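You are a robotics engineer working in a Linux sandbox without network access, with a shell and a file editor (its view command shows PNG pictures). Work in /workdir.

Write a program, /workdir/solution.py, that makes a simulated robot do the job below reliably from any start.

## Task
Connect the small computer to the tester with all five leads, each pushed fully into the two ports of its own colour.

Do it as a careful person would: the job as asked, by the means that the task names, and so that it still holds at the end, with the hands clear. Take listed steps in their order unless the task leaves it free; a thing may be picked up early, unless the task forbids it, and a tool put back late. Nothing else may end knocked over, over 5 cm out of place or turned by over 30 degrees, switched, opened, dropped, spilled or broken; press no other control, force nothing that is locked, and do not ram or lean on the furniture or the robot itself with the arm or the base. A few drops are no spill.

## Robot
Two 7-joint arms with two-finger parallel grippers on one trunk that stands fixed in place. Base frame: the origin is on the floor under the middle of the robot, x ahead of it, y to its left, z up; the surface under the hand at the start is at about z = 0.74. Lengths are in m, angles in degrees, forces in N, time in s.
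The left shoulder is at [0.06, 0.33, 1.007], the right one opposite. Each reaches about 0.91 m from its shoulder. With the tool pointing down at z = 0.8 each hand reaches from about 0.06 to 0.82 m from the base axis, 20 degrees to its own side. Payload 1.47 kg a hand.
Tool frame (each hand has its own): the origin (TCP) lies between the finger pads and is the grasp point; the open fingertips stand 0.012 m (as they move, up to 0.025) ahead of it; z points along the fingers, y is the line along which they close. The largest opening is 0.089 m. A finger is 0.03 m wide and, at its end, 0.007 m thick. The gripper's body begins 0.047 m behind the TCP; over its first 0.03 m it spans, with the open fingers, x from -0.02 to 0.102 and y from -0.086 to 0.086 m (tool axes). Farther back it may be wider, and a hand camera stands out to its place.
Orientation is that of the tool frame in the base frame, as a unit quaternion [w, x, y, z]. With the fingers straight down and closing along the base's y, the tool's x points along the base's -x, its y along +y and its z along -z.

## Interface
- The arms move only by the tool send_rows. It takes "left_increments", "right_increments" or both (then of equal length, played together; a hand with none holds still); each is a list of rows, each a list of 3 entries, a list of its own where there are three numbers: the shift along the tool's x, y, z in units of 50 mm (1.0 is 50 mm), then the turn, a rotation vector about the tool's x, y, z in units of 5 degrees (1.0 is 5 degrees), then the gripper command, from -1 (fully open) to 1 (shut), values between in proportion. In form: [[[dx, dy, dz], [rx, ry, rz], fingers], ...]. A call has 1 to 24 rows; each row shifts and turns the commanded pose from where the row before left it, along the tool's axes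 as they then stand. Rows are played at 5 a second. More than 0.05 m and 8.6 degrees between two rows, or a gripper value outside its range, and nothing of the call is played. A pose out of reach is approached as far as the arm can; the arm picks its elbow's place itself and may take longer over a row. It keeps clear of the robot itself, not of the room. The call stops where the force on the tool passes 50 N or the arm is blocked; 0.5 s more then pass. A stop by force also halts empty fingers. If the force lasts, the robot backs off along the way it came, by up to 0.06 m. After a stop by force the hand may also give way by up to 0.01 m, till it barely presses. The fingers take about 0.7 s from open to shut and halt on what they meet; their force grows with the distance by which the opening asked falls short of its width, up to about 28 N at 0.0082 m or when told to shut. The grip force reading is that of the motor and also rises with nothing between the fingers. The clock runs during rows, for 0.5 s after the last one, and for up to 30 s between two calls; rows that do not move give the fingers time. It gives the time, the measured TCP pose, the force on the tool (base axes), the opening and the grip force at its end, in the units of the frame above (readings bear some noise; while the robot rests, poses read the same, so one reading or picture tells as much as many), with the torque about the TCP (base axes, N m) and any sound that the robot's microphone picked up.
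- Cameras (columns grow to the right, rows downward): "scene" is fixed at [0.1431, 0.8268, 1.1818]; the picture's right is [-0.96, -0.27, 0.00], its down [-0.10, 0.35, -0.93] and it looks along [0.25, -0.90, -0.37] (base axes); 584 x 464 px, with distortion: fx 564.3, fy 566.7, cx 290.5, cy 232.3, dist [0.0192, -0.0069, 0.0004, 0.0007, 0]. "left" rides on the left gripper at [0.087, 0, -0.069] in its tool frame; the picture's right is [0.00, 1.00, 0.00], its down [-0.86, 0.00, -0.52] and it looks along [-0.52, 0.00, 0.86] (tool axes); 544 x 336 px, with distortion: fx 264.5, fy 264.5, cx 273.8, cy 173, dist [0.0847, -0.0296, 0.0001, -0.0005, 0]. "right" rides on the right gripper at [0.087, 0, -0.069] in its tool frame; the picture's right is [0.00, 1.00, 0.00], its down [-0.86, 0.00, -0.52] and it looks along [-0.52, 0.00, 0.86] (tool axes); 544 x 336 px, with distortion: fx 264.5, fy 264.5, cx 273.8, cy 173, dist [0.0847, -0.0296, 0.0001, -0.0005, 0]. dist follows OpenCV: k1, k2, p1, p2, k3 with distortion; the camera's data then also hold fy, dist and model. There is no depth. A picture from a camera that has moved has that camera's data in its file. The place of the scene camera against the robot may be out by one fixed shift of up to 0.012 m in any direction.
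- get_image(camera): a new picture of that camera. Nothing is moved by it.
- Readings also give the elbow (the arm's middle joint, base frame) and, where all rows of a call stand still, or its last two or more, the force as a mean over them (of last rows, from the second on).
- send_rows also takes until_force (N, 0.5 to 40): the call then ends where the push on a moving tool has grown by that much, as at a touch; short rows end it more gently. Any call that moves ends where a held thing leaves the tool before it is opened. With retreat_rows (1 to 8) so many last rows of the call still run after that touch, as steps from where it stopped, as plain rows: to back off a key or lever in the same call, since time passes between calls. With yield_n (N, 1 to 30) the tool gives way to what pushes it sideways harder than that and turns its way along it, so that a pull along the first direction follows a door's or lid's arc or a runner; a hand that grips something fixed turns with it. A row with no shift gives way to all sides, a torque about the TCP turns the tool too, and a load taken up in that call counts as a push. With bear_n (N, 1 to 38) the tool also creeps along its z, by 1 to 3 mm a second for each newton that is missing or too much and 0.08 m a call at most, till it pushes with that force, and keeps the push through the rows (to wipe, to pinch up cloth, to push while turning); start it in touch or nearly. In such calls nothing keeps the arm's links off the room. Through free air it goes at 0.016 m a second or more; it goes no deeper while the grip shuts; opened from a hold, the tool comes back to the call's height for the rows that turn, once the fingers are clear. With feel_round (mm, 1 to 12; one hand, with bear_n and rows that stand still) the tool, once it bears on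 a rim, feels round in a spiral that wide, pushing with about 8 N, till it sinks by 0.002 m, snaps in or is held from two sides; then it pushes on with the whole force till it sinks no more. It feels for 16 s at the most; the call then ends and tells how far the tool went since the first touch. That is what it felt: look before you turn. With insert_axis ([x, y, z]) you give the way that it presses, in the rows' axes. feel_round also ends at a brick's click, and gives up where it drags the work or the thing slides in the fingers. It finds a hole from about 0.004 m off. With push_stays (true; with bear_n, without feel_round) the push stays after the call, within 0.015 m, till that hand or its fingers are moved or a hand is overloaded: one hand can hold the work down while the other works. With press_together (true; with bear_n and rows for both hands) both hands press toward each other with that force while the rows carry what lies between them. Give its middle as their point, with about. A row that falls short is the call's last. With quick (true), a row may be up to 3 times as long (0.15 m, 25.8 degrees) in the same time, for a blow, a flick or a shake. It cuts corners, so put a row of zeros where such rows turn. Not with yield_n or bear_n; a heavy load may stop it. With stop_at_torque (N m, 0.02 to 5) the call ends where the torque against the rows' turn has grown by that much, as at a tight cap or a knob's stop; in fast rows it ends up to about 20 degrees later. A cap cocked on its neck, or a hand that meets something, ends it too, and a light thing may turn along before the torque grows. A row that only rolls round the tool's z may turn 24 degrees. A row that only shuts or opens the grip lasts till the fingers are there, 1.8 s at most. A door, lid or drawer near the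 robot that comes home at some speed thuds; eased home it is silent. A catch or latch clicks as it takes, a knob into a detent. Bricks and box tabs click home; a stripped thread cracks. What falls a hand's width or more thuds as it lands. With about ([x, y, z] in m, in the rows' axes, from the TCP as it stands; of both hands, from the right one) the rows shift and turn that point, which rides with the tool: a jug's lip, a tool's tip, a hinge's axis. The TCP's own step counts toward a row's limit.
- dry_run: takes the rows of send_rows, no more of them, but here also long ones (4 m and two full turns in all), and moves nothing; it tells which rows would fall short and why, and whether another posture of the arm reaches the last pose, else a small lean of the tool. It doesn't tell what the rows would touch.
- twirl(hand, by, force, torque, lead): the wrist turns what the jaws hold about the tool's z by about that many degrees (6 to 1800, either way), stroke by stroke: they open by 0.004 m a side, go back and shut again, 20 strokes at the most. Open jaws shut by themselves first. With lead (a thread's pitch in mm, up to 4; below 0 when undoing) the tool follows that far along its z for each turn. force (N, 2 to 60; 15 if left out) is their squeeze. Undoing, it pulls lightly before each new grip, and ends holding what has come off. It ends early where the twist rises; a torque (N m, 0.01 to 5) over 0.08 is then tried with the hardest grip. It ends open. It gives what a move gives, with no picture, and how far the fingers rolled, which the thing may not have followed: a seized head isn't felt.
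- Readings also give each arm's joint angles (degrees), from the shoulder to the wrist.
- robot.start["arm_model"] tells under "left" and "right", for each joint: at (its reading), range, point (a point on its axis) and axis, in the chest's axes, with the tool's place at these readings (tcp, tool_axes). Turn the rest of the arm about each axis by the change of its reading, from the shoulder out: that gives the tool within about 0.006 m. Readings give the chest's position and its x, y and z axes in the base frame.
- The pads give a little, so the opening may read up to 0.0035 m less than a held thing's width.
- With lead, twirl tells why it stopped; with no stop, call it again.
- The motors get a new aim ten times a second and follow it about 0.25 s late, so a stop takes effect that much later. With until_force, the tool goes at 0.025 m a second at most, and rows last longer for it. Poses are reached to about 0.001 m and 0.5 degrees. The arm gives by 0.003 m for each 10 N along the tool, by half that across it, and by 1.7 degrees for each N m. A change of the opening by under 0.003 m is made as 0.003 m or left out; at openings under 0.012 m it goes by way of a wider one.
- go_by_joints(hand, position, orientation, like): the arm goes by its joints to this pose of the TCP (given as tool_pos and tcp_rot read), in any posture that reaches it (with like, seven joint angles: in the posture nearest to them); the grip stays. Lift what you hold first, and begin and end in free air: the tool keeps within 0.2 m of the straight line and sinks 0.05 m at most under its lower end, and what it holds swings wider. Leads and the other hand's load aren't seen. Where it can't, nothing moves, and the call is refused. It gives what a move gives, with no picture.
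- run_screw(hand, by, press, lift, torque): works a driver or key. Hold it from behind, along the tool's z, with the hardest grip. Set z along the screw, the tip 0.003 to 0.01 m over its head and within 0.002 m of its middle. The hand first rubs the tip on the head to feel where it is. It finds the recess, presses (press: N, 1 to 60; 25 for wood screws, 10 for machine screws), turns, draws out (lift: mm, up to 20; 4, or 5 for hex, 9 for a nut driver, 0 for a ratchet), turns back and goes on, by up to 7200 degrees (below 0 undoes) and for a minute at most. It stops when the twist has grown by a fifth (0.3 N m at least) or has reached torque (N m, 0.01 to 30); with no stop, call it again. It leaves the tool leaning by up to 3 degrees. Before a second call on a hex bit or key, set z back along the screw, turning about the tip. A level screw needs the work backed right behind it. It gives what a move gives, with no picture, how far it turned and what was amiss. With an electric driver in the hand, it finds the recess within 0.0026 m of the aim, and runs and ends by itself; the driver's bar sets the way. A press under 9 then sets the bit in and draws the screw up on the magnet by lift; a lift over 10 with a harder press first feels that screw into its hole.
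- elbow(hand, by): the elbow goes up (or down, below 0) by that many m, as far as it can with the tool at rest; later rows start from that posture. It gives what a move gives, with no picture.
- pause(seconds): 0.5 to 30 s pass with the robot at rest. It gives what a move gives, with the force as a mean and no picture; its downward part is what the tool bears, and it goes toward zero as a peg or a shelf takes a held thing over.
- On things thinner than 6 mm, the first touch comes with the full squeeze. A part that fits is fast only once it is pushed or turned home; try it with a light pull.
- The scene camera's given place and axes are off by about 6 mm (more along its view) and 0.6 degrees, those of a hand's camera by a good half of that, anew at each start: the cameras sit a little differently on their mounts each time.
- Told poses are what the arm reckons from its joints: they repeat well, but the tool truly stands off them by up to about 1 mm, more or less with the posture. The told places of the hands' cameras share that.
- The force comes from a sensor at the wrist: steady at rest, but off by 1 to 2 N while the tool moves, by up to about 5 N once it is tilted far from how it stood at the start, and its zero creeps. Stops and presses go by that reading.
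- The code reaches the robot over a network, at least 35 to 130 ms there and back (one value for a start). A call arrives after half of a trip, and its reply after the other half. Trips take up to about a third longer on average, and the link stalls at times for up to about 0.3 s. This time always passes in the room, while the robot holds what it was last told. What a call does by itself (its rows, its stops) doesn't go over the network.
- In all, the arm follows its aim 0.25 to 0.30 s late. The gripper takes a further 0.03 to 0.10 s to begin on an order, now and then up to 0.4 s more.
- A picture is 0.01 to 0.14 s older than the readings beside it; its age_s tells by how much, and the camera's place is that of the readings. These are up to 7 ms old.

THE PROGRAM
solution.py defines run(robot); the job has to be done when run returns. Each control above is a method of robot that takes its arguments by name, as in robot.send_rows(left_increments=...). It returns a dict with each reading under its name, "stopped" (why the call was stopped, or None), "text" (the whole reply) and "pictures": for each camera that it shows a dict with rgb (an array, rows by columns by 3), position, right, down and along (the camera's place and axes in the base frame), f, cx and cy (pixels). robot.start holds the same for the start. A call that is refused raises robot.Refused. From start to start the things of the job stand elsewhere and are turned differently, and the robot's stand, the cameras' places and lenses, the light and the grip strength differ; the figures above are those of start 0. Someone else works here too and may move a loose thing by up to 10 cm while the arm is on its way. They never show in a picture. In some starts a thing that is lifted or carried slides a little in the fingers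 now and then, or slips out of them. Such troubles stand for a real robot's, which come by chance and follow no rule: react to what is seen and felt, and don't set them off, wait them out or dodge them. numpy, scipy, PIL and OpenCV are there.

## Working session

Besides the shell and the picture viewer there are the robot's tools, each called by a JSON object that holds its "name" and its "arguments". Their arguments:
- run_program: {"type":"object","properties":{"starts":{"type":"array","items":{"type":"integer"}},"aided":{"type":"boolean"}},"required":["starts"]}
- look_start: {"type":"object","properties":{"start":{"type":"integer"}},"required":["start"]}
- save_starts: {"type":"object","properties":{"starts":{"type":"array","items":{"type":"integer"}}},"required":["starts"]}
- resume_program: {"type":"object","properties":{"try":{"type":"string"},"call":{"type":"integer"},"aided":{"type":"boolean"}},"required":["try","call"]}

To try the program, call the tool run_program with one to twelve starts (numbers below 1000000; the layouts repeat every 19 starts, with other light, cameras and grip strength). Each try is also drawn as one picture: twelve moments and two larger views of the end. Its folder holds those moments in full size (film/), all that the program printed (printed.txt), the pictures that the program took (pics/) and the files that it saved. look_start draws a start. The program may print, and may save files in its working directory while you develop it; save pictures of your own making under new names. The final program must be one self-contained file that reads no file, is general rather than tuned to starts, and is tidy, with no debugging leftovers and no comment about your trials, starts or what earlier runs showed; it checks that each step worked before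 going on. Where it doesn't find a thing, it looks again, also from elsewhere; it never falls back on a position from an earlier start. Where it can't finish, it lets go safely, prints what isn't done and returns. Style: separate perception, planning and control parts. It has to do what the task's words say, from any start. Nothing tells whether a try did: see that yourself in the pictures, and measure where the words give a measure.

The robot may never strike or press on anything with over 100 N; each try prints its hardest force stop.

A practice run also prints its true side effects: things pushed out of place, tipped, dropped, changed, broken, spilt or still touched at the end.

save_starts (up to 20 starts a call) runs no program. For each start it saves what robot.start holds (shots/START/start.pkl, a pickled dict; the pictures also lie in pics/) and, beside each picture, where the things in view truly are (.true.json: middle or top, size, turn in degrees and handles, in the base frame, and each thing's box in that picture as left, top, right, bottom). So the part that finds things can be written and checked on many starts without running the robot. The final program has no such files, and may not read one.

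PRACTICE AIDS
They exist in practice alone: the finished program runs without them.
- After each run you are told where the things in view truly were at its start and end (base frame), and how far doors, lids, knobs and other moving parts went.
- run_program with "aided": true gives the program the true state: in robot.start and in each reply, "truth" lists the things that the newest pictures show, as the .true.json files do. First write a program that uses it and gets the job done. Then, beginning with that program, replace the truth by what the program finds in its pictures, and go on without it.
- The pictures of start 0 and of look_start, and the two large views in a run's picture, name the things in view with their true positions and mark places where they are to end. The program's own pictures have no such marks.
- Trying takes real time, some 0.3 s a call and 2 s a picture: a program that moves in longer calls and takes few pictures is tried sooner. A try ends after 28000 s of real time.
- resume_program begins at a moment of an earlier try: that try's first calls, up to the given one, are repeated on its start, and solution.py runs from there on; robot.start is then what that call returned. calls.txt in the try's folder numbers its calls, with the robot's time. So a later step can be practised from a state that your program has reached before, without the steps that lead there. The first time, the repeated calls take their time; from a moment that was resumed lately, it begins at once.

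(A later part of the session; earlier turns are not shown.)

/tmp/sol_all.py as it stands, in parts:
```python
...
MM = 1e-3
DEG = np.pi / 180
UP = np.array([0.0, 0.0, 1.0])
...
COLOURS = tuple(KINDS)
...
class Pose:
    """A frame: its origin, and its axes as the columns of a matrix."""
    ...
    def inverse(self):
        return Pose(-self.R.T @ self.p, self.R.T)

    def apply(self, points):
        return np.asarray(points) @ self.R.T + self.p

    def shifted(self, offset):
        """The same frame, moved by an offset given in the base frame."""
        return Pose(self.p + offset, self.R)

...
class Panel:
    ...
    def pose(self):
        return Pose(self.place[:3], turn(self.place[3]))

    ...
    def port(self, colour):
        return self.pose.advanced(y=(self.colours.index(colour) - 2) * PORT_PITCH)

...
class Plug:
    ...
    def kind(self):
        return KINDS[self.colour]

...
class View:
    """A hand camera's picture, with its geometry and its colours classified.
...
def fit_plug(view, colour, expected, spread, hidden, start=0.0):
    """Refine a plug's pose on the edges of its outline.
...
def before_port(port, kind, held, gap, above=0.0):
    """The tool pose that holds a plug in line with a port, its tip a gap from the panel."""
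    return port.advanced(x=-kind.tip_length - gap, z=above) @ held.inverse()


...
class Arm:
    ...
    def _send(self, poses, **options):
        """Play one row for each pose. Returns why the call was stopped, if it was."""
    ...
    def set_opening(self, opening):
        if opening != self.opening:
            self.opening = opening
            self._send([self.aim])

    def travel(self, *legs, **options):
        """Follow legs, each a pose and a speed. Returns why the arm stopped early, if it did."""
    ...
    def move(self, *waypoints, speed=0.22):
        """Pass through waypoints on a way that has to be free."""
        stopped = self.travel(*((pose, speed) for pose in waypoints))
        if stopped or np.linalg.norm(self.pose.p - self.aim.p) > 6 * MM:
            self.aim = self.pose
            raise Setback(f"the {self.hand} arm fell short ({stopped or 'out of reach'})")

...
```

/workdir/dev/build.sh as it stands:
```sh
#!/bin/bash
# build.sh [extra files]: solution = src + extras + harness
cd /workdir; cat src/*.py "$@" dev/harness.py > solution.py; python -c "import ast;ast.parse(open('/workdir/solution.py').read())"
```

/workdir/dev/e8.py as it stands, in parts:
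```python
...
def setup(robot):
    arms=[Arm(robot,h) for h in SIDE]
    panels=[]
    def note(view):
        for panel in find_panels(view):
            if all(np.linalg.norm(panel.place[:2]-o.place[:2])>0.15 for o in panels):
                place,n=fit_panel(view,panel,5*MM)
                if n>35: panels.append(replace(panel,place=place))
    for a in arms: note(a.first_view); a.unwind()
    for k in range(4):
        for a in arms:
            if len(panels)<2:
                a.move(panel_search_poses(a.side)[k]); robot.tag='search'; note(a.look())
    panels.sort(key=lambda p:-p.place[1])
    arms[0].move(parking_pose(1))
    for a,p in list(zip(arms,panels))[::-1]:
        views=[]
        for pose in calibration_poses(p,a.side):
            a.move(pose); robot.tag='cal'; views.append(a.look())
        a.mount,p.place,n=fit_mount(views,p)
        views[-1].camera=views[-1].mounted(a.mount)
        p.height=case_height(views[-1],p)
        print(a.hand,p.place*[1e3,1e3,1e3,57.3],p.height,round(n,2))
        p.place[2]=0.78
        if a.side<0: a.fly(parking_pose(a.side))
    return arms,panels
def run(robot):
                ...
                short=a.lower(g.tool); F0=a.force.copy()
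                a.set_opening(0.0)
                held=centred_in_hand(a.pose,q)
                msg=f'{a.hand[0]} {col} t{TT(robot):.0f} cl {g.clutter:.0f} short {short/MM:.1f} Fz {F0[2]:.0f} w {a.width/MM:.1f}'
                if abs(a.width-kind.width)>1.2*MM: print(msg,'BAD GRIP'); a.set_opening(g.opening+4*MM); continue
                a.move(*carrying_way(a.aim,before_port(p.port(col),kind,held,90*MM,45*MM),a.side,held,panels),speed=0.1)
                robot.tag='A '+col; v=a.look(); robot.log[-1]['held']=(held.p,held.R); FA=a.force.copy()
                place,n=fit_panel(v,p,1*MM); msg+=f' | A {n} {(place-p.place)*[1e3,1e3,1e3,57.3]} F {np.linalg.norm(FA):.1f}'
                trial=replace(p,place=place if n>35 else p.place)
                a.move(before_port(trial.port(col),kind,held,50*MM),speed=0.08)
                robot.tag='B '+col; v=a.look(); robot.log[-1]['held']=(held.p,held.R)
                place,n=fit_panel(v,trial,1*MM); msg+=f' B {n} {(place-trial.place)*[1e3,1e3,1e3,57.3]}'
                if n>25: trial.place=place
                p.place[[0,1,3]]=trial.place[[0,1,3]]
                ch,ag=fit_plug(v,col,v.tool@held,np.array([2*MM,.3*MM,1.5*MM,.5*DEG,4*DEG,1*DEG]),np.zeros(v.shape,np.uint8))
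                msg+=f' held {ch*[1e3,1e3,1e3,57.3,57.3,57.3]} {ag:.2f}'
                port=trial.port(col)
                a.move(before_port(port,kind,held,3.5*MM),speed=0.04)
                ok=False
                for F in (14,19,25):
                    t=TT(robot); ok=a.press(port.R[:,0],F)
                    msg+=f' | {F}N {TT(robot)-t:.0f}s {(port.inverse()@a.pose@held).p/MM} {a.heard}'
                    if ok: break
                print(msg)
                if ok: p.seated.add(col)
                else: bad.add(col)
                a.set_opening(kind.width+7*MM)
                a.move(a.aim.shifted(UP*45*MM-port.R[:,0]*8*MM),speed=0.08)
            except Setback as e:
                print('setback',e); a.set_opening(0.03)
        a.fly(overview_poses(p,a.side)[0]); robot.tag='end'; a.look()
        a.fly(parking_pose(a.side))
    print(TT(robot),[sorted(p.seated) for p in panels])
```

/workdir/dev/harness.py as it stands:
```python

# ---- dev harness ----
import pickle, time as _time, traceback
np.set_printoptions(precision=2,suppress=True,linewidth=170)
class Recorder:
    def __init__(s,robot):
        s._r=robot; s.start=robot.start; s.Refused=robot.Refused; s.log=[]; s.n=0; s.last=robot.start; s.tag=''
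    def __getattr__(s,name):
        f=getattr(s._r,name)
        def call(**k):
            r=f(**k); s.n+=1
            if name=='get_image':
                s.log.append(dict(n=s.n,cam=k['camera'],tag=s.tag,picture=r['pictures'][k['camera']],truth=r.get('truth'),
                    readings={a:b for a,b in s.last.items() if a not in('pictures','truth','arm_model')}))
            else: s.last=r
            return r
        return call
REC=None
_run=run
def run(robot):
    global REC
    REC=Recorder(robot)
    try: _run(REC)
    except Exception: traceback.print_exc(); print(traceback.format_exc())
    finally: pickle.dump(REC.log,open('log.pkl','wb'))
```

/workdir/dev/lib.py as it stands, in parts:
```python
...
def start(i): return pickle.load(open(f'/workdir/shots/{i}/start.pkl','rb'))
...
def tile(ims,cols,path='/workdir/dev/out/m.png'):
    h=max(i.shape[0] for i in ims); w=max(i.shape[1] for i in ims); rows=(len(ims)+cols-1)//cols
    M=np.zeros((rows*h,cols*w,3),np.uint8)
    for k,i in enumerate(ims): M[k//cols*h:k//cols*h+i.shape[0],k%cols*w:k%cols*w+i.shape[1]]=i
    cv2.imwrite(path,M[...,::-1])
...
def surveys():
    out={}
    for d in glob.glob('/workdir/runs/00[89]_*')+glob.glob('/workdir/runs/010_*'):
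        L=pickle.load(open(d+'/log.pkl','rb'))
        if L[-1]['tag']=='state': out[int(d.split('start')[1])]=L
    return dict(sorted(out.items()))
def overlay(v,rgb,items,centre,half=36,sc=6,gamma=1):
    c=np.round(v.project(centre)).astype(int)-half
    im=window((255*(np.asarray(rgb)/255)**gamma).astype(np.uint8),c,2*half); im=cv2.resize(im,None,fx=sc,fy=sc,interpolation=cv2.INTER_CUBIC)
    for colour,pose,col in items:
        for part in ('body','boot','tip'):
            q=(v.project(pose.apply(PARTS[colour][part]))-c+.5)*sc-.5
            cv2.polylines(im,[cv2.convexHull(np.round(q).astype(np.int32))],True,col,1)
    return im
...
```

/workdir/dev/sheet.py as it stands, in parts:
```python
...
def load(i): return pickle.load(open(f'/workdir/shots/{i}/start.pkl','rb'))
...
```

View /workdir/dev/out/m.png

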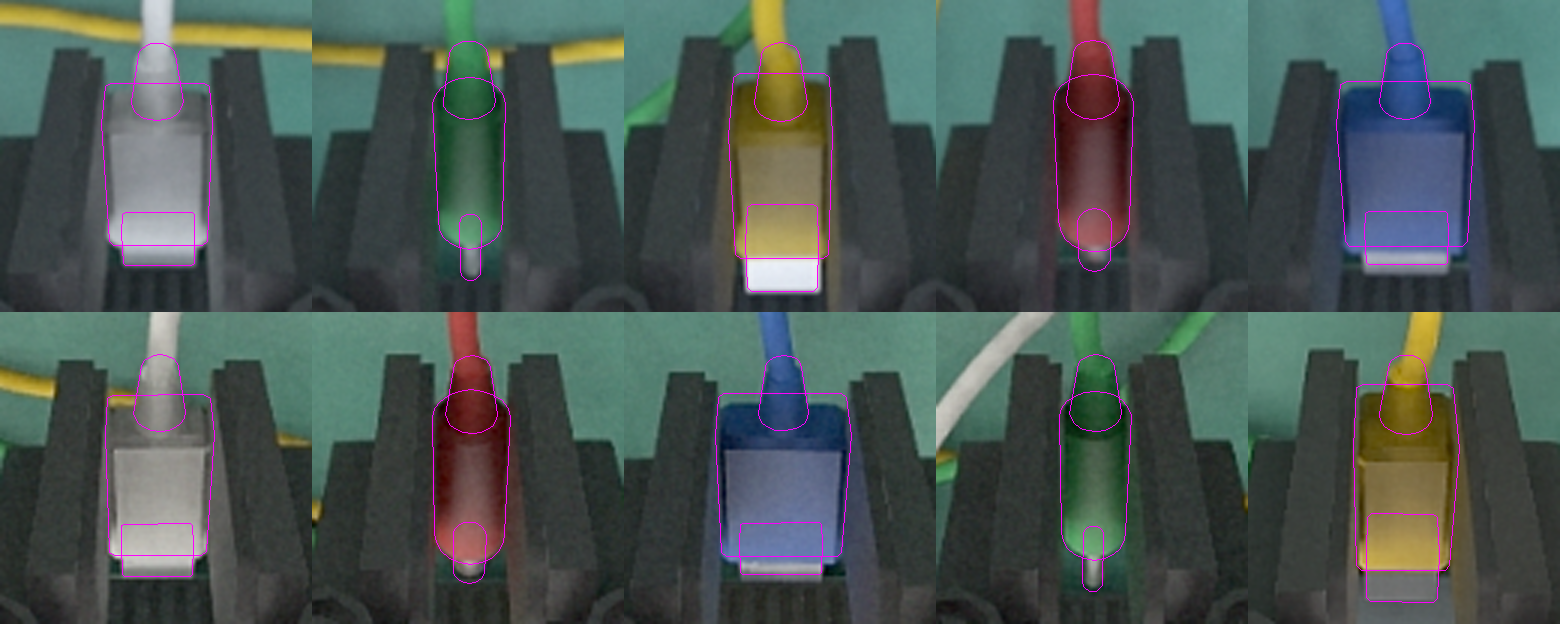

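View /workdir/dev/out/m2.png

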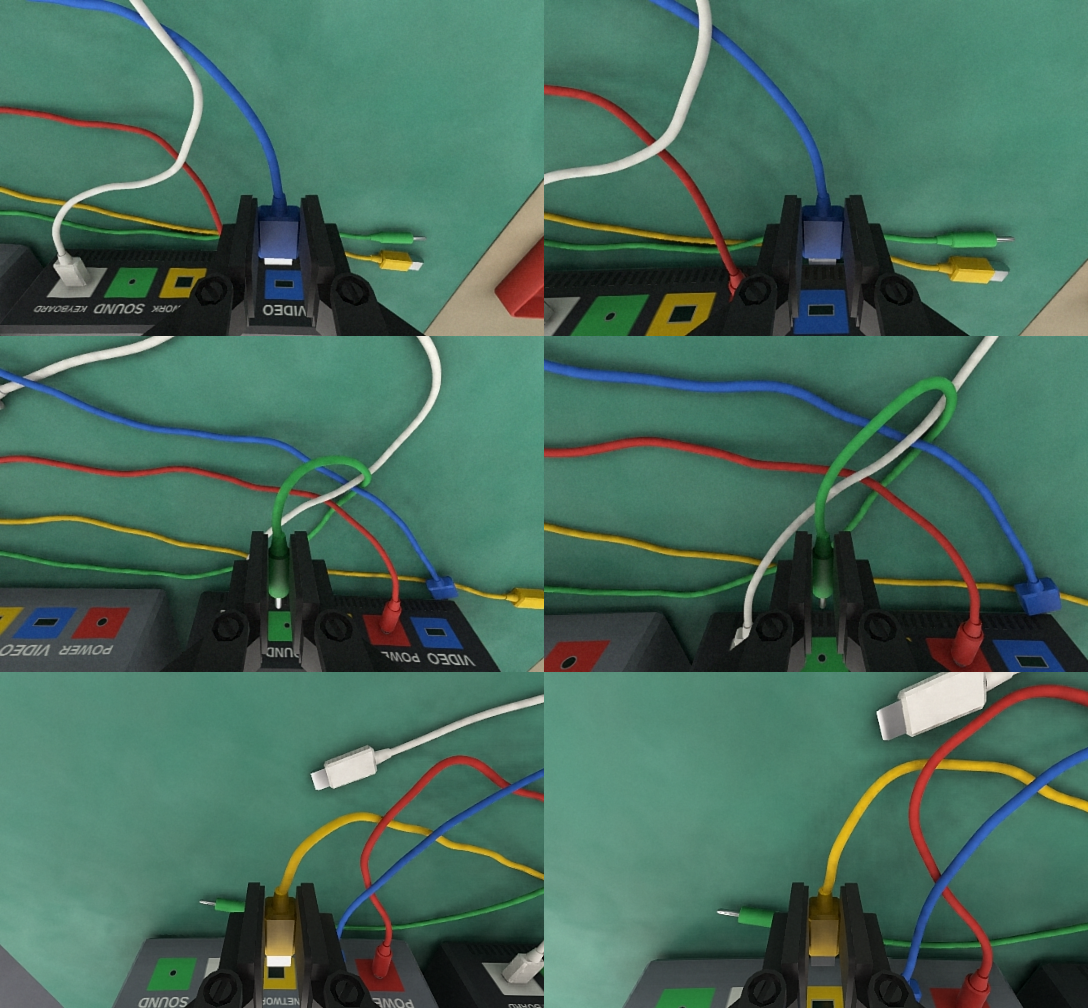

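```bash
cd /workdir && python - <<'EOF'
s=open('dev/e8.py').read()
a=s.index("                ok=False\n"); b=s.index("                if ok: p.seated.add(col)")
s=s[:a]+'''                ok=False; F0=a.force.copy(); comp=(attempt+(robot.start['right_tool_pos'][2]*1e4).__round__())%3!=0
                st=a.travel((before_port(port,kind,held,6*MM-kind.tip_length),0.012),until_force=8)
                rows=[]
                for k in range(18):
                    F=port.R.T@(a.force-F0); x=(port.inverse()@a.pose@held).p/MM
                    rows.append(f'{x[0]:.1f}:{-F[0]:.0f},{F[1]:.0f},{F[2]:.0f}')
                    if 'snap' in a.heard: ok=True; rows[-1]+='*'
                    if ok or -F[0]>29 or x[0]>4: break
                    d=np.array([1.2,0.1*F[1]*comp,0.2*F[2]*comp])*MM
                    a._send([a.aim.shifted(port.R@d)]*2)
                print(a.hand[0],col,'COMP' if comp else 'none',f'cl{g.clutter:.0f}','STOP' if st else '',*rows,np.round(x[1:],1))
'''+s[b:]
s=s.replace("""                a.move(a.aim.shifted(UP*45*MM-port.R[:,0]*8*MM),speed=0.08)
""","""                a.travel((a.aim.shifted(-port.R[:,0]*8*MM),0.04),(a.aim.shifted(UP*45*MM-port.R[:,0]*12*MM),0.08)); a.aim=a.pose
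""")
s=s.replace("""                a.set_opening(kind.width+7*MM)
""","""                a.travel((a.aim.shifted(port.R[:,0]*F[0]*0.15*MM),0.04))
                a.set_opening(kind.width+7*MM)
""")
s=s.replace("""print(a.hand,p.place*[1e3,1e3,1e3,57.3],p.height,round(n,2))""","pass")
s=s.replace("""trial=replace(p,place=place if n>35 else p.place)""","""trial=replace(p,place=place if n>35 else p.place); print('   moved',np.round((place-p.place)*[1e3,1e3,1e3,57.3],1)[[0,1,3]])""")
open('dev/e9.py','w').write(s)
EOF
dev/build.sh dev/e9.py
```

```text
(no output)
```

{"name": "run_program", "arguments": {"starts": [3,9,11,15]}}

```text
start 3: the program ran to its end; ended at 407 s after 271 calls; force stops 0; side effects: none; picture: runs/011_start3/film.png
truly, at the start (base frame, m): white keyboard lead middle [0.296, -0.154, 0.742]; white keyboard plug middle [0.263, 0.1, 0.745], turned 7.0 degrees; white keyboard plug middle [0.323, -0.409, 0.745], turned -173.0 degrees; blue video lead middle [0.286, -0.07, 0.743]; blue video plug middle [0.321, 0.172, 0.745], turned -8.0 degrees; blue video plug middle [0.248, -0.313, 0.745], turned 169.0 degrees; red power lead middle [0.3, 0.022, 0.745]; red power plug middle [0.274, 0.275, 0.746], turned 8.0 degrees; red power plug middle [0.287, -0.231, 0.746], turned 179.0 degrees; yellow network lead middle [0.443, 0.058, 0.743]; yellow network plug middle [0.495, 0.301, 0.747], turned -11.0 degrees; yellow network plug middle [0.366, -0.178, 0.747], turned 156.0 degrees; green sound lead middle [0.402, -0.015, 0.743]; green sound plug middle [0.403, 0.248, 0.745], turned 1.0 degrees; green sound plug middle [0.414, -0.276, 0.745], turned -180.0 degrees; tester middle [0.591, -0.224, 0.8], turned -91.0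 degrees
truly, at the end (base frame, m): white keyboard lead middle [0.365, -0.144, 0.756]; white keyboard plug middle [0.474, -0.013, 0.78], turned -92.0 degrees; white keyboard plug middle [0.49, -0.265, 0.779], turned -92.0 degrees; blue video lead middle [0.391, -0.007, 0.76]; blue video plug middle [0.48, 0.159, 0.78], turned -91.0 degrees; blue video plug middle [0.492, -0.179, 0.78], turned -91.0 degrees; red power lead middle [0.365, 0.0, 0.755]; red power plug middle [0.479, 0.116, 0.78], turned -92.0 degrees; red power plug middle [0.492, -0.137, 0.78], turned -91.0 degrees; yellow network lead middle [0.409, -0.044, 0.749]; yellow network plug middle [0.464, 0.191, 0.747], turned -21.0 degrees; yellow network plug middle [0.493, -0.223, 0.78], turned -91.0 degrees; green sound lead middle [0.401, -0.049, 0.753]; green sound plug middle [0.478, 0.03, 0.78], turned -93.0 degrees; green sound plug middle [0.398, -0.28, 0.745], turned -10.0 degrees; new board middle [0.375, 0.485, 0.759], turned -90.0 degrees
   moved [-0.4 -0.3  0.1]
l white COMP cl0 STOP -9.9:1,0,0 -9.8:3,1,1 -9.7:4,2,2 -9.6:6,1,2 -9.5:7,1,2 -9.4:9,2,2 -9.0:10,2,3 -7.7:10,1,1 -7.3:11,2,2 -7.3:13,3,3 -7.1:13,1,1 -6.9:15,1,1 -2.4:9,-0,-1* [-0.2  0.8]
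   moved [-1.  -0.5  0.1]
l green COMP cl0  -7.7:4,0,1 -7.6:5,1,2 -6.9:7,1,3 -6.6:7,1,2 -6.1:9,1,3 -6.0:10,1,3 -5.7:12,1,2 -5.6:12,1,3 -5.4:13,1,2 -4.8:14,2,2 -0.7:10,-0,-1* [0.4 0.7]
   moved [-0.1 -0.2  0.1]
l red none cl0 STOP -9.1:1,1,0 -8.7:2,1,0 -8.3:6,2,3 -7.2:6,1,2 -6.9:8,3,4 -7.0:9,2,4 -6.8:12,2,7 -5.1:11,2,6 -4.9:12,2,6 -4.6:14,3,8 -4.2:16,3,8 -0.0:11,2,6* [ 0.7 -0.4]
   moved [ 0.   0.1 -0.1]
l blue COMP cl0  -7.6:4,1,1 -6.9:5,1,2 -6.5:5,-0,1 -6.5:7,0,2 -6.2:10,1,3 -5.3:9,0,1 -4.8:10,1,2 -4.6:11,1,3 -4.4:12,1,2 -4.0:14,0,2 0.4:8,-0,-1* [ 0.5 -0.1]
left nothing for ['yellow']
   moved [-0.1  0.3 -0.2]
r yellow COMP cl0 STOP -12.9:1,-1,2 -12.5:2,-0,1 -12.2:2,0,1 -11.5:4,-1,2 -10.4:6,-1,3 -10.3:6,-1,2 -8.0:4,-1,0 -7.8:6,-1,2 -7.5:8,-0,2 -7.3:8,0,0 -7.2:9,0,1 -6.7:11,-1,2 -6.3:13,-0,3 -5.9:14,0,2 -1.8:10,1,-0* [-0.7  0.8]
   moved [-0.4 -0.2 -0. ]
r white COMP cl0  -8.1:5,0,1 -8.1:6,-0,1 -7.7:8,0,2 -6.4:9,1,2 -6.4:9,1,1 -6.0:11,0,2 -5.6:13,0,3 -5.5:12,0,1 -5.1:14,1,2 -1.0:9,-0,-2* [-0.2 -0.3]
r green t288 cl 0 short 10.1 Fz 2 w 0.0 BAD GRIP
r green t306 cl 0 short 3.3 Fz 2 w 2.9 BAD GRIP
   moved [ 0.5 -0.5  0.2]
r red COMP cl7  -8.6:4,-0,1 -8.1:5,-0,1 -7.6:7,-0,2 -7.5:8,-1,2 -6.5:8,0,1 -6.0:10,-1,2 -5.8:11,-1,2 -5.7:12,-1,1 -5.1:14,-0,2 -4.8:15,-0,3 -0.8:8,1,-2* [0.2 0.1]
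   moved [-0.8  0.2  0.6]
r blue none cl0 STOP -10.4:-0,-0,0 -9.8:1,0,1 -9.2:3,0,1 -8.2:4,0,4 -8.2:5,1,2 -7.8:8,-1,6 -7.7:10,-1,7 -6.4:9,-1,6 -6.0:11,-1,8 -5.4:13,-1,8 -1.0:8,-1,6* [0.3 0.9]
r green t399 cl 0 short 0.0 Fz 3 w 3.6 BAD GRIP
407.3 [['blue', 'green', 'red', 'white'], ['blue', 'red', 'white', 'yellow']]

start 9: the program ran to its end; ended at 332 s after 235 calls; force stops 0; side effects: none; picture: runs/011_start9/film.png
truly, at the start (base frame, m): white keyboard lead middle [0.308, -0.061, 0.742]; white keyboard plug middle [0.326, 0.198, 0.745], turned -4.0 degrees; white keyboard plug middle [0.289, -0.32, 0.745], turned 176.0 degrees; blue video lead middle [0.338, -0.164, 0.742]; blue video plug middle [0.354, 0.083, 0.745], turned -4.0 degrees; blue video plug middle [0.323, -0.411, 0.745], turned 176.0 degrees; red power lead middle [0.41, -0.05, 0.742]; red power plug middle [0.424, 0.21, 0.746], turned -3.0 degrees; red power plug middle [0.399, -0.31, 0.746], turned 177.0 degrees; yellow network lead middle [0.435, -0.169, 0.743]; yellow network plug middle [0.421, 0.08, 0.747], turned 3.0 degrees; yellow network plug middle [0.445, -0.418, 0.747], turned -177.0 degrees; green sound lead middle [0.491, -0.109, 0.742]; green sound plug middle [0.469, 0.152, 0.745], turned 5.0 degrees; green sound plug middle [0.515, -0.37, 0.745], turned -175.0 degrees; small computer middle [0.64, 0.025, 0.779], turned -90.0 degrees
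truly, at the end (base frame, m): white keyboard lead middle [0.416, -0.171, 0.758]; white keyboard plug middle [0.541, -0.061, 0.78], turned -90.0 degrees; white keyboard plug middle [0.538, -0.304, 0.78], turned -88.0 degrees; blue video lead middle [0.44, -0.054, 0.761]; blue video plug middle [0.541, 0.111, 0.78], turned -90.0 degrees; blue video plug middle [0.534, -0.219, 0.78], turned -88.0 degrees; red power lead middle [0.422, -0.056, 0.756]; red power plug middle [0.541, 0.068, 0.78], turned -90.0 degrees; red power plug middle [0.533, -0.176, 0.78], turned -87.0 degrees; yellow network lead middle [0.437, -0.16, 0.751]; yellow network plug middle [0.423, 0.068, 0.747], turned 2.0 degrees; yellow network plug middle [0.538, -0.261, 0.78], turned -88.0 degrees; green sound lead middle [0.491, -0.109, 0.742]; green sound plug middle [0.469, 0.152, 0.745], turned 5.0 degrees; green sound plug middle [0.515, -0.37, 0.745], turned -175.0 degrees; new board middle [0.425, 0.435, 0.759], turned -90.0 degrees
   moved [-0.4  0.1 -0.1]
l white COMP cl0 STOP -9.4:1,0,1 -9.2:3,0,1 -9.0:5,2,2 -8.2:6,2,2 -8.0:7,2,2 -7.9:9,3,2 -7.8:10,3,3 -6.5:9,2,1 -6.1:11,2,2 -5.6:13,2,2 -5.6:13,2,1 -5.4:15,3,2 -5.2:16,2,2 -0.7:10,1,-2* [-0.4  0.3]
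   moved [ 0.1  0.2 -0. ]
l red COMP cl0  -7.9:4,1,2 -7.4:5,0,3 -7.0:6,1,2 -6.9:7,1,2 -6.8:10,1,3 -5.2:9,0,1 -4.8:11,1,2 -4.8:11,1,0 -4.7:13,1,1 -4.3:15,2,2 -3.9:16,1,2 -0.0:10,0,-1* [0.5 0.4]
   moved [ 0.1  0.  -0. ]
l blue none cl0  -8.6:6,1,2 -8.3:9,1,4 -7.9:11,2,5 -6.6:10,2,5 -6.6:11,2,5 -6.0:13,2,6 -5.6:15,3,7 -1.3:9,2,4* [-0.2  0.6]
left nothing for ['green', 'yellow']
   moved [-0.1 -0.2 -0. ]
r red COMP cl0 STOP -11.1:0,-1,0 -11.0:4,-1,4 -9.4:4,-1,2 -8.8:6,-1,3 -8.4:5,-1,1 -8.2:6,-0,1 -7.1:8,-0,2 -6.9:8,-0,1 -6.9:8,-0,1 -6.3:11,-1,2 -6.1:12,-0,1 -5.7:15,-1,2 -5.5:15,-1,2 -1.1:9,0,-2* [0.3 0.8]
   moved [-1.1  0.3  0.3]
r blue COMP cl0 STOP -10.0:0,-0,1 -9.4:2,-0,1 -8.7:3,-0,1 -8.0:4,0,2 -7.6:5,0,2 -7.4:7,0,2 -7.4:8,-0,2 -6.3:9,-0,2 -6.1:10,-0,1 -5.4:12,-1,2 -5.1:14,0,3 -5.1:13,1,1 -0.8:8,1,-2* [-0.3  0.9]
   moved [-0.1 -0.   0. ]
r white none cl0  -7.6:5,-0,3 -7.4:7,-0,4 -7.3:9,-1,4 -6.2:9,-1,4 -5.9:11,-0,5 -5.1:13,-1,6 -4.8:15,-1,7 -0.6:9,-1,6* [0.4 0.7]
   moved [-0.2 -0.2  0.1]
r yellow COMP cl0  -8.3:5,0,2 -8.0:7,-2,3 -7.5:7,-1,2 -7.3:9,-0,2 -6.8:12,-0,4 -6.8:12,-0,2 -6.3:14,-0,3 -6.3:15,-0,3 -2.0:8,-0,-2* [0.3 1.1]
lost green 0.43490827083587646
right nothing for ['green']
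332.0 [['blue', 'red', 'white'], ['blue', 'red', 'white', 'yellow']]

start 11: the program ran to its end; ended at 348 s after 263 calls; force stops 0; side effects: none; picture: runs/011_start11/film.png
truly, at the start (base frame, m): white keyboard lead middle [0.269, -0.126, 0.742]; white keyboard plug middle [0.241, 0.131, 0.745], turned 14.0 degrees; blue video lead middle [0.321, -0.126, 0.742]; blue video plug middle [0.328, 0.12, 0.745], turned 1.0 degrees; blue video plug middle [0.317, -0.374, 0.745], turned 178.0 degrees; red power lead middle [0.328, 0.041, 0.744]; red power plug middle [0.25, 0.284, 0.746], turned 13.0 degrees; red power plug middle [0.365, -0.21, 0.746], turned 178.0 degrees; yellow network lead middle [0.403, -0.008, 0.743]; yellow network plug middle [0.402, 0.242, 0.747], turned 0.0 degrees; yellow network plug middle [0.405, -0.257, 0.747], turned -180.0 degrees; green sound lead middle [0.445, -0.01, 0.742]; green sound plug middle [0.447, 0.252, 0.745], turned 0.0 degrees; green sound plug middle [0.445, -0.272, 0.745], turned 180.0 degrees; tester middle [0.573, -0.219, 0.8], turned -88.0 degrees; small computer middle [0.566, 0.07, 0.779], turned -88.0 degrees
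truly, at the end (base frame, m): white keyboard lead middle [0.347, -0.136, 0.758]; white keyboard plug middle [0.47, -0.02, 0.78], turned -88.0 degrees; white keyboard plug middle [0.475, -0.265, 0.78], turned -88.0 degrees; blue video lead middle [0.333, -0.114, 0.743]; blue video plug middle [0.327, 0.114, 0.745], turned -3.0 degrees; blue video plug middle [0.437, -0.177, 0.746], turned -50.0 degrees; red power lead middle [0.347, -0.001, 0.758]; red power plug middle [0.465, 0.109, 0.78], turned -88.0 degrees; yellow network lead middle [0.362, -0.069, 0.758]; yellow network plug middle [0.469, 0.067, 0.78], turned -88.0 degrees; yellow network plug middle [0.475, -0.222, 0.78], turned -89.0 degrees; green sound lead middle [0.398, -0.058, 0.754]; green sound plug middle [0.471, 0.024, 0.78], turned -88.0 degrees; green sound plug middle [0.436, -0.267, 0.745], turned 16.0 degrees; new board middle [0.375, 0.485, 0.759], turned -90.0 degrees; pink foam pad middle [0.375, 0.485, 0.743], turned -90.0 degrees
   moved [ 0.1 -0.2 -0.1]
l white COMP cl0 STOP -10.8:1,-0,0 -10.8:3,1,2 -10.8:4,1,2 -10.6:7,2,3 -10.5:7,1,2 -9.8:10,3,3 -8.9:9,1,1 -8.7:10,1,1 -8.4:11,1,2 -8.1:12,1,1 -7.8:13,1,1 -7.7:14,1,1 -3.3:9,0,-0* [0.1 0.6]
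   moved [ 0.1 -0.1  0. ]
l green none cl0  -8.6:6,2,3 -6.0:4,2,2 -5.5:6,3,3 -5.3:7,2,4 -5.2:8,2,4 -4.7:9,3,5 -4.3:11,3,6 -4.1:13,4,7 -3.9:14,4,7 -3.6:15,4,7 0.7:11,3,5* [0.7 0. ]
   moved [ 0.4 -0.   0.1]
l yellow COMP cl0  -7.7:4,-0,-0 -7.2:6,1,1 -7.1:7,1,1 -6.7:9,1,2 -6.2:11,2,3 -5.9:12,1,1 -5.6:13,-0,2 -5.5:14,1,3 -5.2:15,1,1 -1.3:9,-1,-2* [ 0.7 -0.2]
   moved [-0.3 -0.  -0.2]
l red COMP cl0  -8.0:3,-0,1 -7.4:5,-0,2 -6.7:5,0,2 -6.7:7,1,2 -6.5:8,-0,2 -5.2:9,0,2 -5.1:10,0,1 -4.8:11,-1,2 -4.4:13,1,3 -4.3:14,0,1 -3.6:16,1,2 0.3:9,-1,-3* [0.4 0. ]
left nothing for ['blue']
   moved [ 0.4 -0.1 -0.1]
r red COMP cl0 STOP -10.2:0,0,0 -9.4:2,1,1 -9.0:3,1,1 -8.3:5,-0,2 -8.0:6,-0,2 -7.7:7,-1,4 -6.7:7,-0,2 -6.3:9,-0,2 -6.0:10,1,1 -5.9:11,1,1 -5.3:13,-0,2 -5.0:14,0,1 -4.7:16,-0,2 -0.9:9,2,-2* [0.3 0.5]
   moved [-0.1  0.2 -0.2]
r blue none cl0 STOP -9.8:0,-0,2 -10.0:3,0,4 -9.5:4,-0,5 -8.7:5,0,5 -8.1:7,-1,7 -8.1:8,-0,7 -8.0:10,-1,8 -7.6:13,-1,10 -7.7:16,-2,11 -7.7:18,-2,12 -7.4:14,-2,6 -5.8:18,-1,11 -5.5:21,-1,13 -5.4:22,-2,13 -5.2:23,-2,14 -4.6:25,-2,13 -4.3:24,-1,11 -4.1:27,-1,12 [ 0.1 -4.4]
   moved [ 0.2 -0.4  0.1]
r yellow COMP cl0 STOP -8.2:-3,-0,-1 -8.2:-0,-1,0 -8.0:3,-0,1 -7.7:4,-1,2 -7.3:5,0,2 -6.8:6,0,2 -6.4:7,-0,2 -6.2:9,1,3 -6.1:10,0,2 -5.6:11,-0,3 -5.2:13,0,2 -5.0:13,0,2 -1.2:8,1,-2* [-0.2  0.3]
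   moved [ 0.2 -0.   0.1]
r white COMP cl0  -8.0:4,-0,3 -7.6:6,0,2 -7.5:7,1,2 -7.1:8,-0,3 -6.0:9,1,1 -5.6:10,1,2 -5.3:12,-0,3 -5.3:11,-0,1 -5.0:13,0,2 -4.5:15,-0,3 -0.6:8,0,-3* [-0. -0.]
right nothing for ['green']
348.2 [['green', 'red', 'white', 'yellow'], ['red', 'white', 'yellow']]

start 15: the program ran to its end; ended at 429 s after 276 calls; force stops 0; side effects: none; picture: runs/011_start15/film.png
truly, at the start (base frame, m): white keyboard lead middle [0.469, -0.131, 0.743]; white keyboard plug middle [0.486, 0.127, 0.745], turned -10.0 degrees; white keyboard plug middle [0.46, -0.391, 0.745], turned 178.0 degrees; blue video lead middle [0.534, 0.018, 0.742]; blue video plug middle [0.56, 0.265, 0.745], turned -6.0 degrees; blue video plug middle [0.51, -0.228, 0.745], turned 175.0 degrees; red power lead middle [0.513, 0.005, 0.743]; red power plug middle [0.448, 0.255, 0.746], turned 11.0 degrees; red power plug middle [0.569, -0.246, 0.746], turned 180.0 degrees; yellow network lead middle [0.613, -0.157, 0.744]; yellow network plug middle [0.559, 0.084, 0.747], turned 21.0 degrees; yellow network plug middle [0.629, -0.405, 0.747], turned -178.0 degrees; green sound lead middle [0.607, 0.04, 0.742]; green sound plug middle [0.603, 0.301, 0.745], turned 1.0 degrees; green sound plug middle [0.615, -0.221, 0.745], turned -176.0 degrees; tester middle [0.767, -0.227, 0.8], turned -92.0 degrees
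truly, at the end (base frame, m): white keyboard lead middle [0.538, -0.139, 0.749]; white keyboard plug middle [0.669, -0.028, 0.78], turned -88.0 degrees; white keyboard plug middle [0.657, -0.277, 0.745], turned -96.0 degrees; blue video lead middle [0.564, -0.017, 0.76]; blue video plug middle [0.661, 0.143, 0.78], turned -87.0 degrees; blue video plug middle [0.67, -0.18, 0.78], turned -93.0 degrees; red power lead middle [0.581, -0.04, 0.771]; red power plug middle [0.664, 0.1, 0.78], turned -87.0 degrees; red power plug middle [0.672, -0.138, 0.78], turned 130.0 degrees; yellow network lead middle [0.603, -0.161, 0.743]; yellow network plug middle [0.551, 0.076, 0.747], turned -1.0 degrees; yellow network plug middle [0.629, -0.405, 0.747], turned -178.0 degrees; green sound lead middle [0.562, -0.112, 0.752]; green sound plug middle [0.669, 0.014, 0.78], turned -88.0 degrees; green sound plug middle [0.629, -0.324, 0.747], turned 75.0 degrees; new board middle [0.575, 0.485, 0.759], turned -90.0 degrees
   moved [ 0.1 -0.2  0.1]
l green none cl0  -7.1:4,1,1 -6.8:4,1,1 -6.2:7,2,2 -5.7:8,3,3 -5.6:10,3,4 -4.8:12,4,5 -4.4:14,4,5 -0.4:7,2,3* [0.1 0.3]
   moved [-0.2 -0.   0.1]
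l red COMP cl0  -7.6:4,1,1 -7.1:6,2,2 -7.0:7,2,2 -6.9:9,3,2 -5.4:10,2,2 -5.2:11,3,2 -4.9:12,3,2 -4.7:13,2,2 -4.5:14,2,2 -4.3:15,3,2 0.1:9,0,-1* [-0.1  0.2]
   moved [-0.4 -0.5  0.1]
l white COMP cl31 STOP -9.9:1,-0,0 -9.7:3,1,1 -9.7:6,3,2 -9.8:7,3,2 -9.7:10,3,2 -9.7:11,3,2 -9.8:14,4,3 -9.7:14,3,2 -9.6:16,4,2 -9.3:17,3,3 -5.5:12,2,0 -5.2:14,1,0 -1.1:8,-1,-2* [0.  0.2]
   moved [ 0.6 -0.6  0.3]
l blue none cl0  -8.1:6,1,3 -7.7:8,1,3 -7.3:11,3,6 -6.0:11,3,5 -5.7:13,2,6 -5.5:15,4,7 -5.3:18,5,8 -5.0:19,5,8 -4.7:22,6,9 -1.0:14,4,6* [0.2 0. ]
lost yellow 0.708641767501831
lost yellow 0.7101629972457886
lost yellow 0.7135442495346069
   moved [-0.3 -0.7  0.1]
r red none cl1  -7.7:3,0,-1 -7.3:4,0,-0 -6.4:6,-1,2 -6.2:8,-1,2 -5.0:9,-2,3 -4.5:11,-2,4 -4.2:13,-2,4 -3.8:15,-3,5 0.2:8,-1,2* [0.5 0.3]
   moved [-0.7 -0.2  0.2]
r blue COMP cl0  -7.0:1,-0,-1 -6.5:3,-0,-2 -6.0:4,-1,-1 -5.0:7,-2,1 -4.9:7,-2,0 -4.5:11,-4,3 -3.5:11,-3,1 -3.1:12,-3,2 -2.4:14,-4,2 -2.1:15,-3,1 1.3:8,-1,-1* [-0.2 -0.3]
   moved [ 0.8 -0.7 -0. ]
r white COMP cl0  -8.9:6,-1,1 -8.9:8,-0,2 -8.9:11,-0,4 -9.0:14,-1,3 -8.9:16,-1,3 -8.9:16,-1,3 -8.8:18,-1,3 -8.9:19,-0,3 -8.7:22,-0,3 -8.6:26,-1,5 -8.7:28,-1,5 -8.7:28,-0,4 -7.5:27,-0,3 -7.4:29,-1,3 [-0.6 -0.4]
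   moved [0.9 0.9 0.2]
setback the right arm fell short (out of reach)
the right arm fell short (out of reach)
lost yellow 0.22331663966178894
the right arm fell short (out of reach)
lost yellow 0.29026710987091064
the right arm fell short (out of reach)
lost yellow 0.27919191122055054
429.0 [['blue', 'green', 'red', 'white'], ['blue', 'red']]
```

```bash
cd /workdir/dev && cat > v1.py <<'EOF'
from lib import *
# usage: v1.py run cols start:tag[:k] ...   shows logged pictures, turned so that the devices are at the top
run,cols=sys.argv[1],int(sys.argv[2]); ims=[]
for a in sys.argv[3:]:
    st,tag,*k=a.split(':'); L=pickle.load(open(glob.glob(f'../runs/{run}_start{st}')[0]+'/log.pkl','rb'))
    es=[e for e in L if 'picture' in e and (e['tag'].startswith(tag) or str(e['n'])==tag)]
    if k: es=[es[int(j)] for j in k[0].split(',')]
    for e in es:
        im=np.ascontiguousarray(e['picture']['rgb'][::-1,::-1] if e['cam']!='scene' else e['picture']['rgb']).copy(); cv2.putText(im,f"{st} {e['n']} {e['cam'][0]} {e['tag']}",(4,330),0,.55,(255,255,0),1); ims.append(im)
tile(ims,cols)
EOF
python v1.py 011 3 3:end 9:end 11:end 15:end "3:close green:1,2" "15:close yellow:0" "15:B white:1"
```

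```text
(no output)
```

View /workdir/dev/out/m.png

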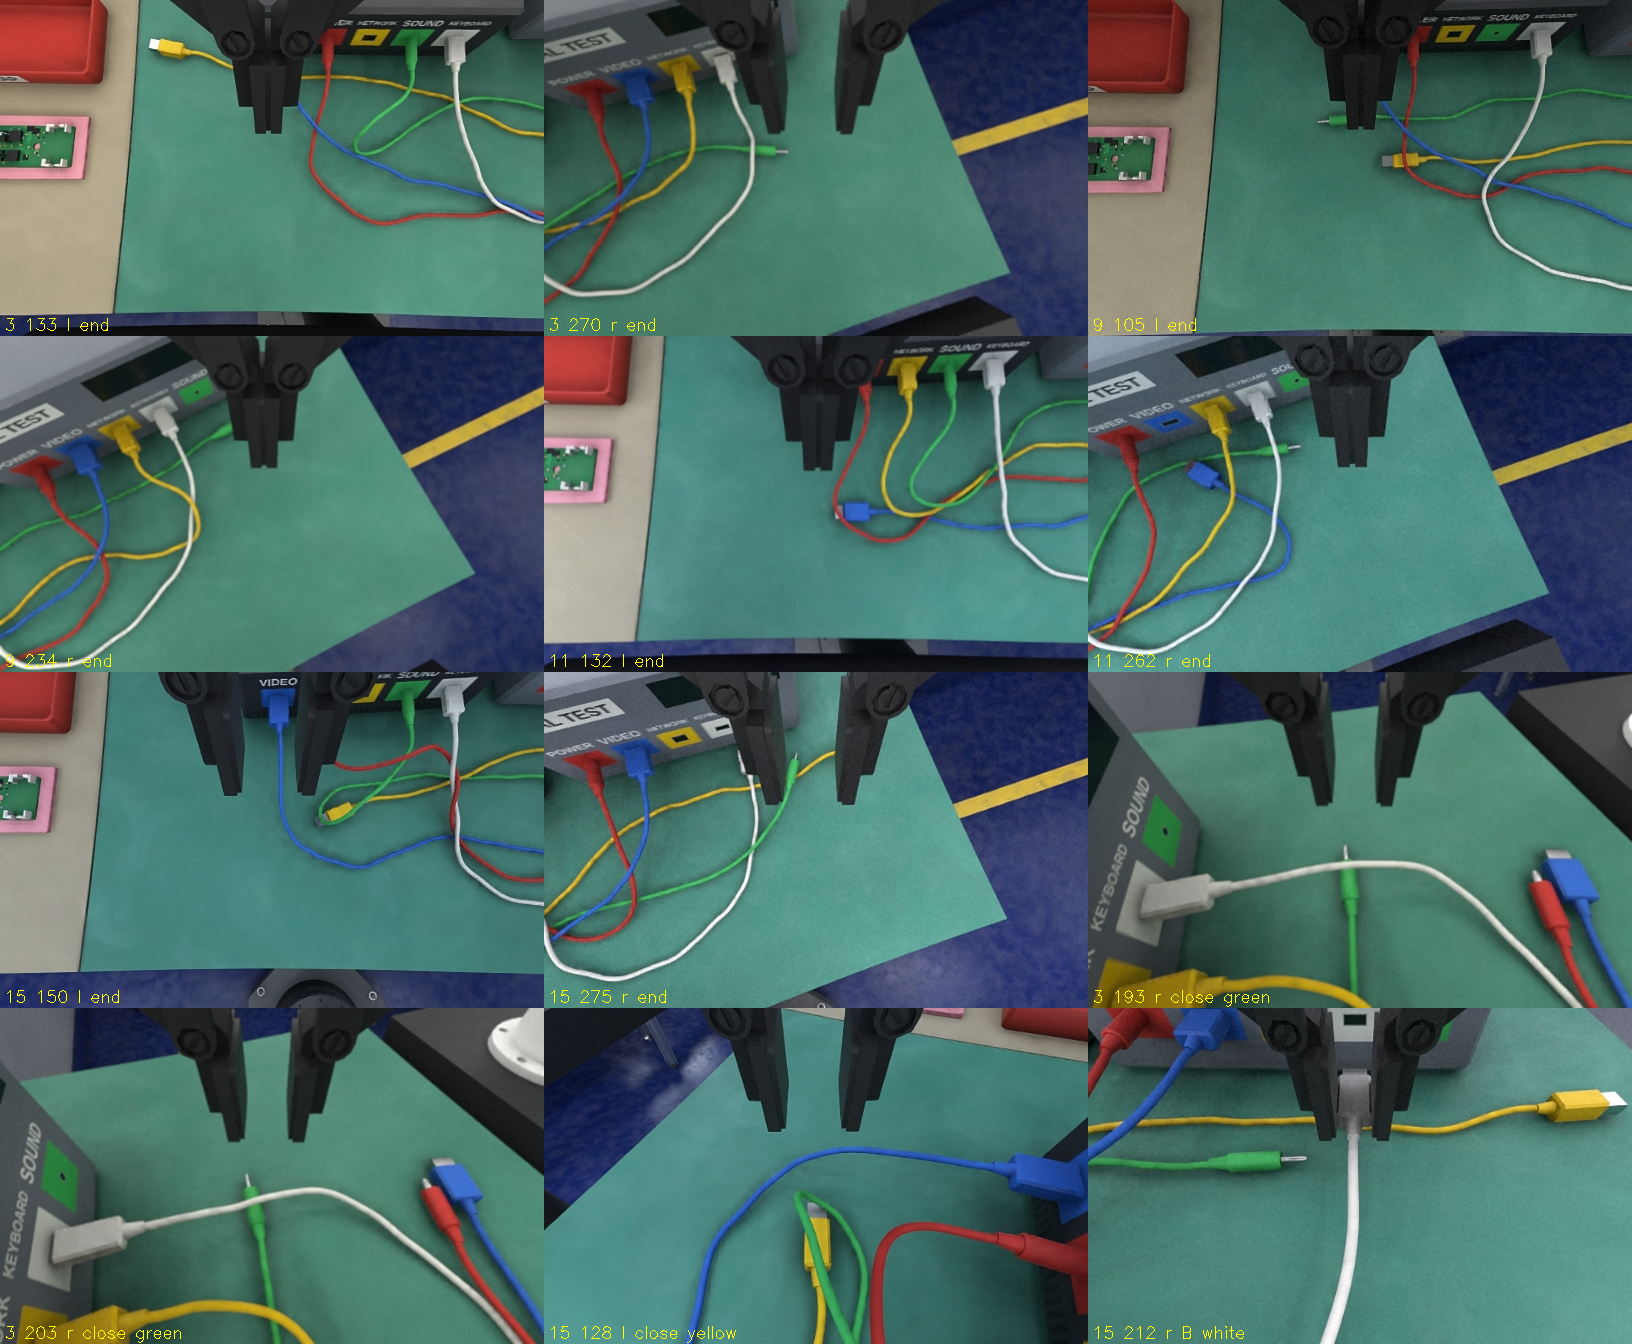

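```bash
cd /workdir/dev && cat > h2.py <<'EOF'
from lib import *
ims=[];R={c:[] for c in COLOURS}
for d in sorted(glob.glob('../runs/01[01]_start*')):
    L=pickle.load(open(d+'/log.pkl','rb')); S=[e for e in L if e['tag']=='state'][0]
    for e in L:
        if e['tag'][:2] in('A ','B '):
            col=e['tag'][2:]; v=View(e['picture'],S['mounts'][e['cam']=='right'],0.012); held=Pose(*e['held'])
            P=v.tool@held
            ch,ag=fit_plug(v,col,P,np.array([3*MM,.3*MM,.05*MM,.5*DEG,5*DEG,1*DEG]),np.zeros(v.shape,np.uint8))
            c=ch*[1e3,1e3,1e3,57.3,57.3,57.3]; R[col].append(np.r_[c,ag])
            if (d[-11:] in('011_start15',) and col=='white' and e['cam']=='right') or (d[-11:]=='011_start11' and col=='blue') or abs(c[0])>2.5 or abs(c[4])>7:
                print(d[8:],e['n'],e['tag'],c,round(ag,2))
                ims.append(overlay(v,e['picture']['rgb'],[(col,P,(255,0,255))],P.apply([-.016,0,0]),half=52,sc=3,gamma=.7))
for c in COLOURS: r=np.array(R[c]); print(c,len(r),np.median(r,0),r.std(0))
tile(ims[:15],5)
EOF
python h2.py
```

```text
010_start15 142 A blue [ 1.82  0.1  -0.01 -0.02  8.49 -0.23] 0.59
010_start15 159 A white [ 2.19 -1.   -0.    0.13  8.73 -0.49] 0.51
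010_start3 173 A green [ 8.66  0.08  0.   -0.   -3.95  0.16] 0.62
010_start3 175 B green [ 8.47  0.04  0.    0.01 -1.71 -0.05] 0.5
011_start11 171 A blue [ 1.52 -0.29 -0.01  0.11  1.13  0.42] 0.63
011_start11 173 B blue [ 1.29 -0.2  -0.01  0.08 -0.13  0.33] 0.57
011_start15 210 A white [-0.32  0.76 -0.   -0.12  0.1  -0.22] 0.21
011_start15 212 B white [ 0.24  0.41  0.   -0.18 -3.37 -1.12] 0.35
red 42 [ 0.22  0.06 -0.    0.01 -3.25  0.    0.7 ] [0.36 0.16 0.   0.01 1.81 0.28 0.1 ]
yellow 28 [ 1.83 -0.11 -0.    0.07 -2.07  0.1   0.61] [0.76 0.25 0.   0.11 1.76 0.51 0.07]
green 26 [ 0.24  0.04 -0.   -0.   -1.94  0.14  0.66] [2.31 0.13 0.   0.01 0.76 0.21 0.08]
blue 42 [ 0.64 -0.1  -0.01  0.04 -2.65  0.15  0.62] [0.83 0.19 0.   0.1  2.36 0.42 0.08]
white 44 [ 1.48  0.09  0.   -0.01 -2.41 -0.39  0.41] [0.68 0.53 0.   0.11 2.22 0.65 0.09]
```

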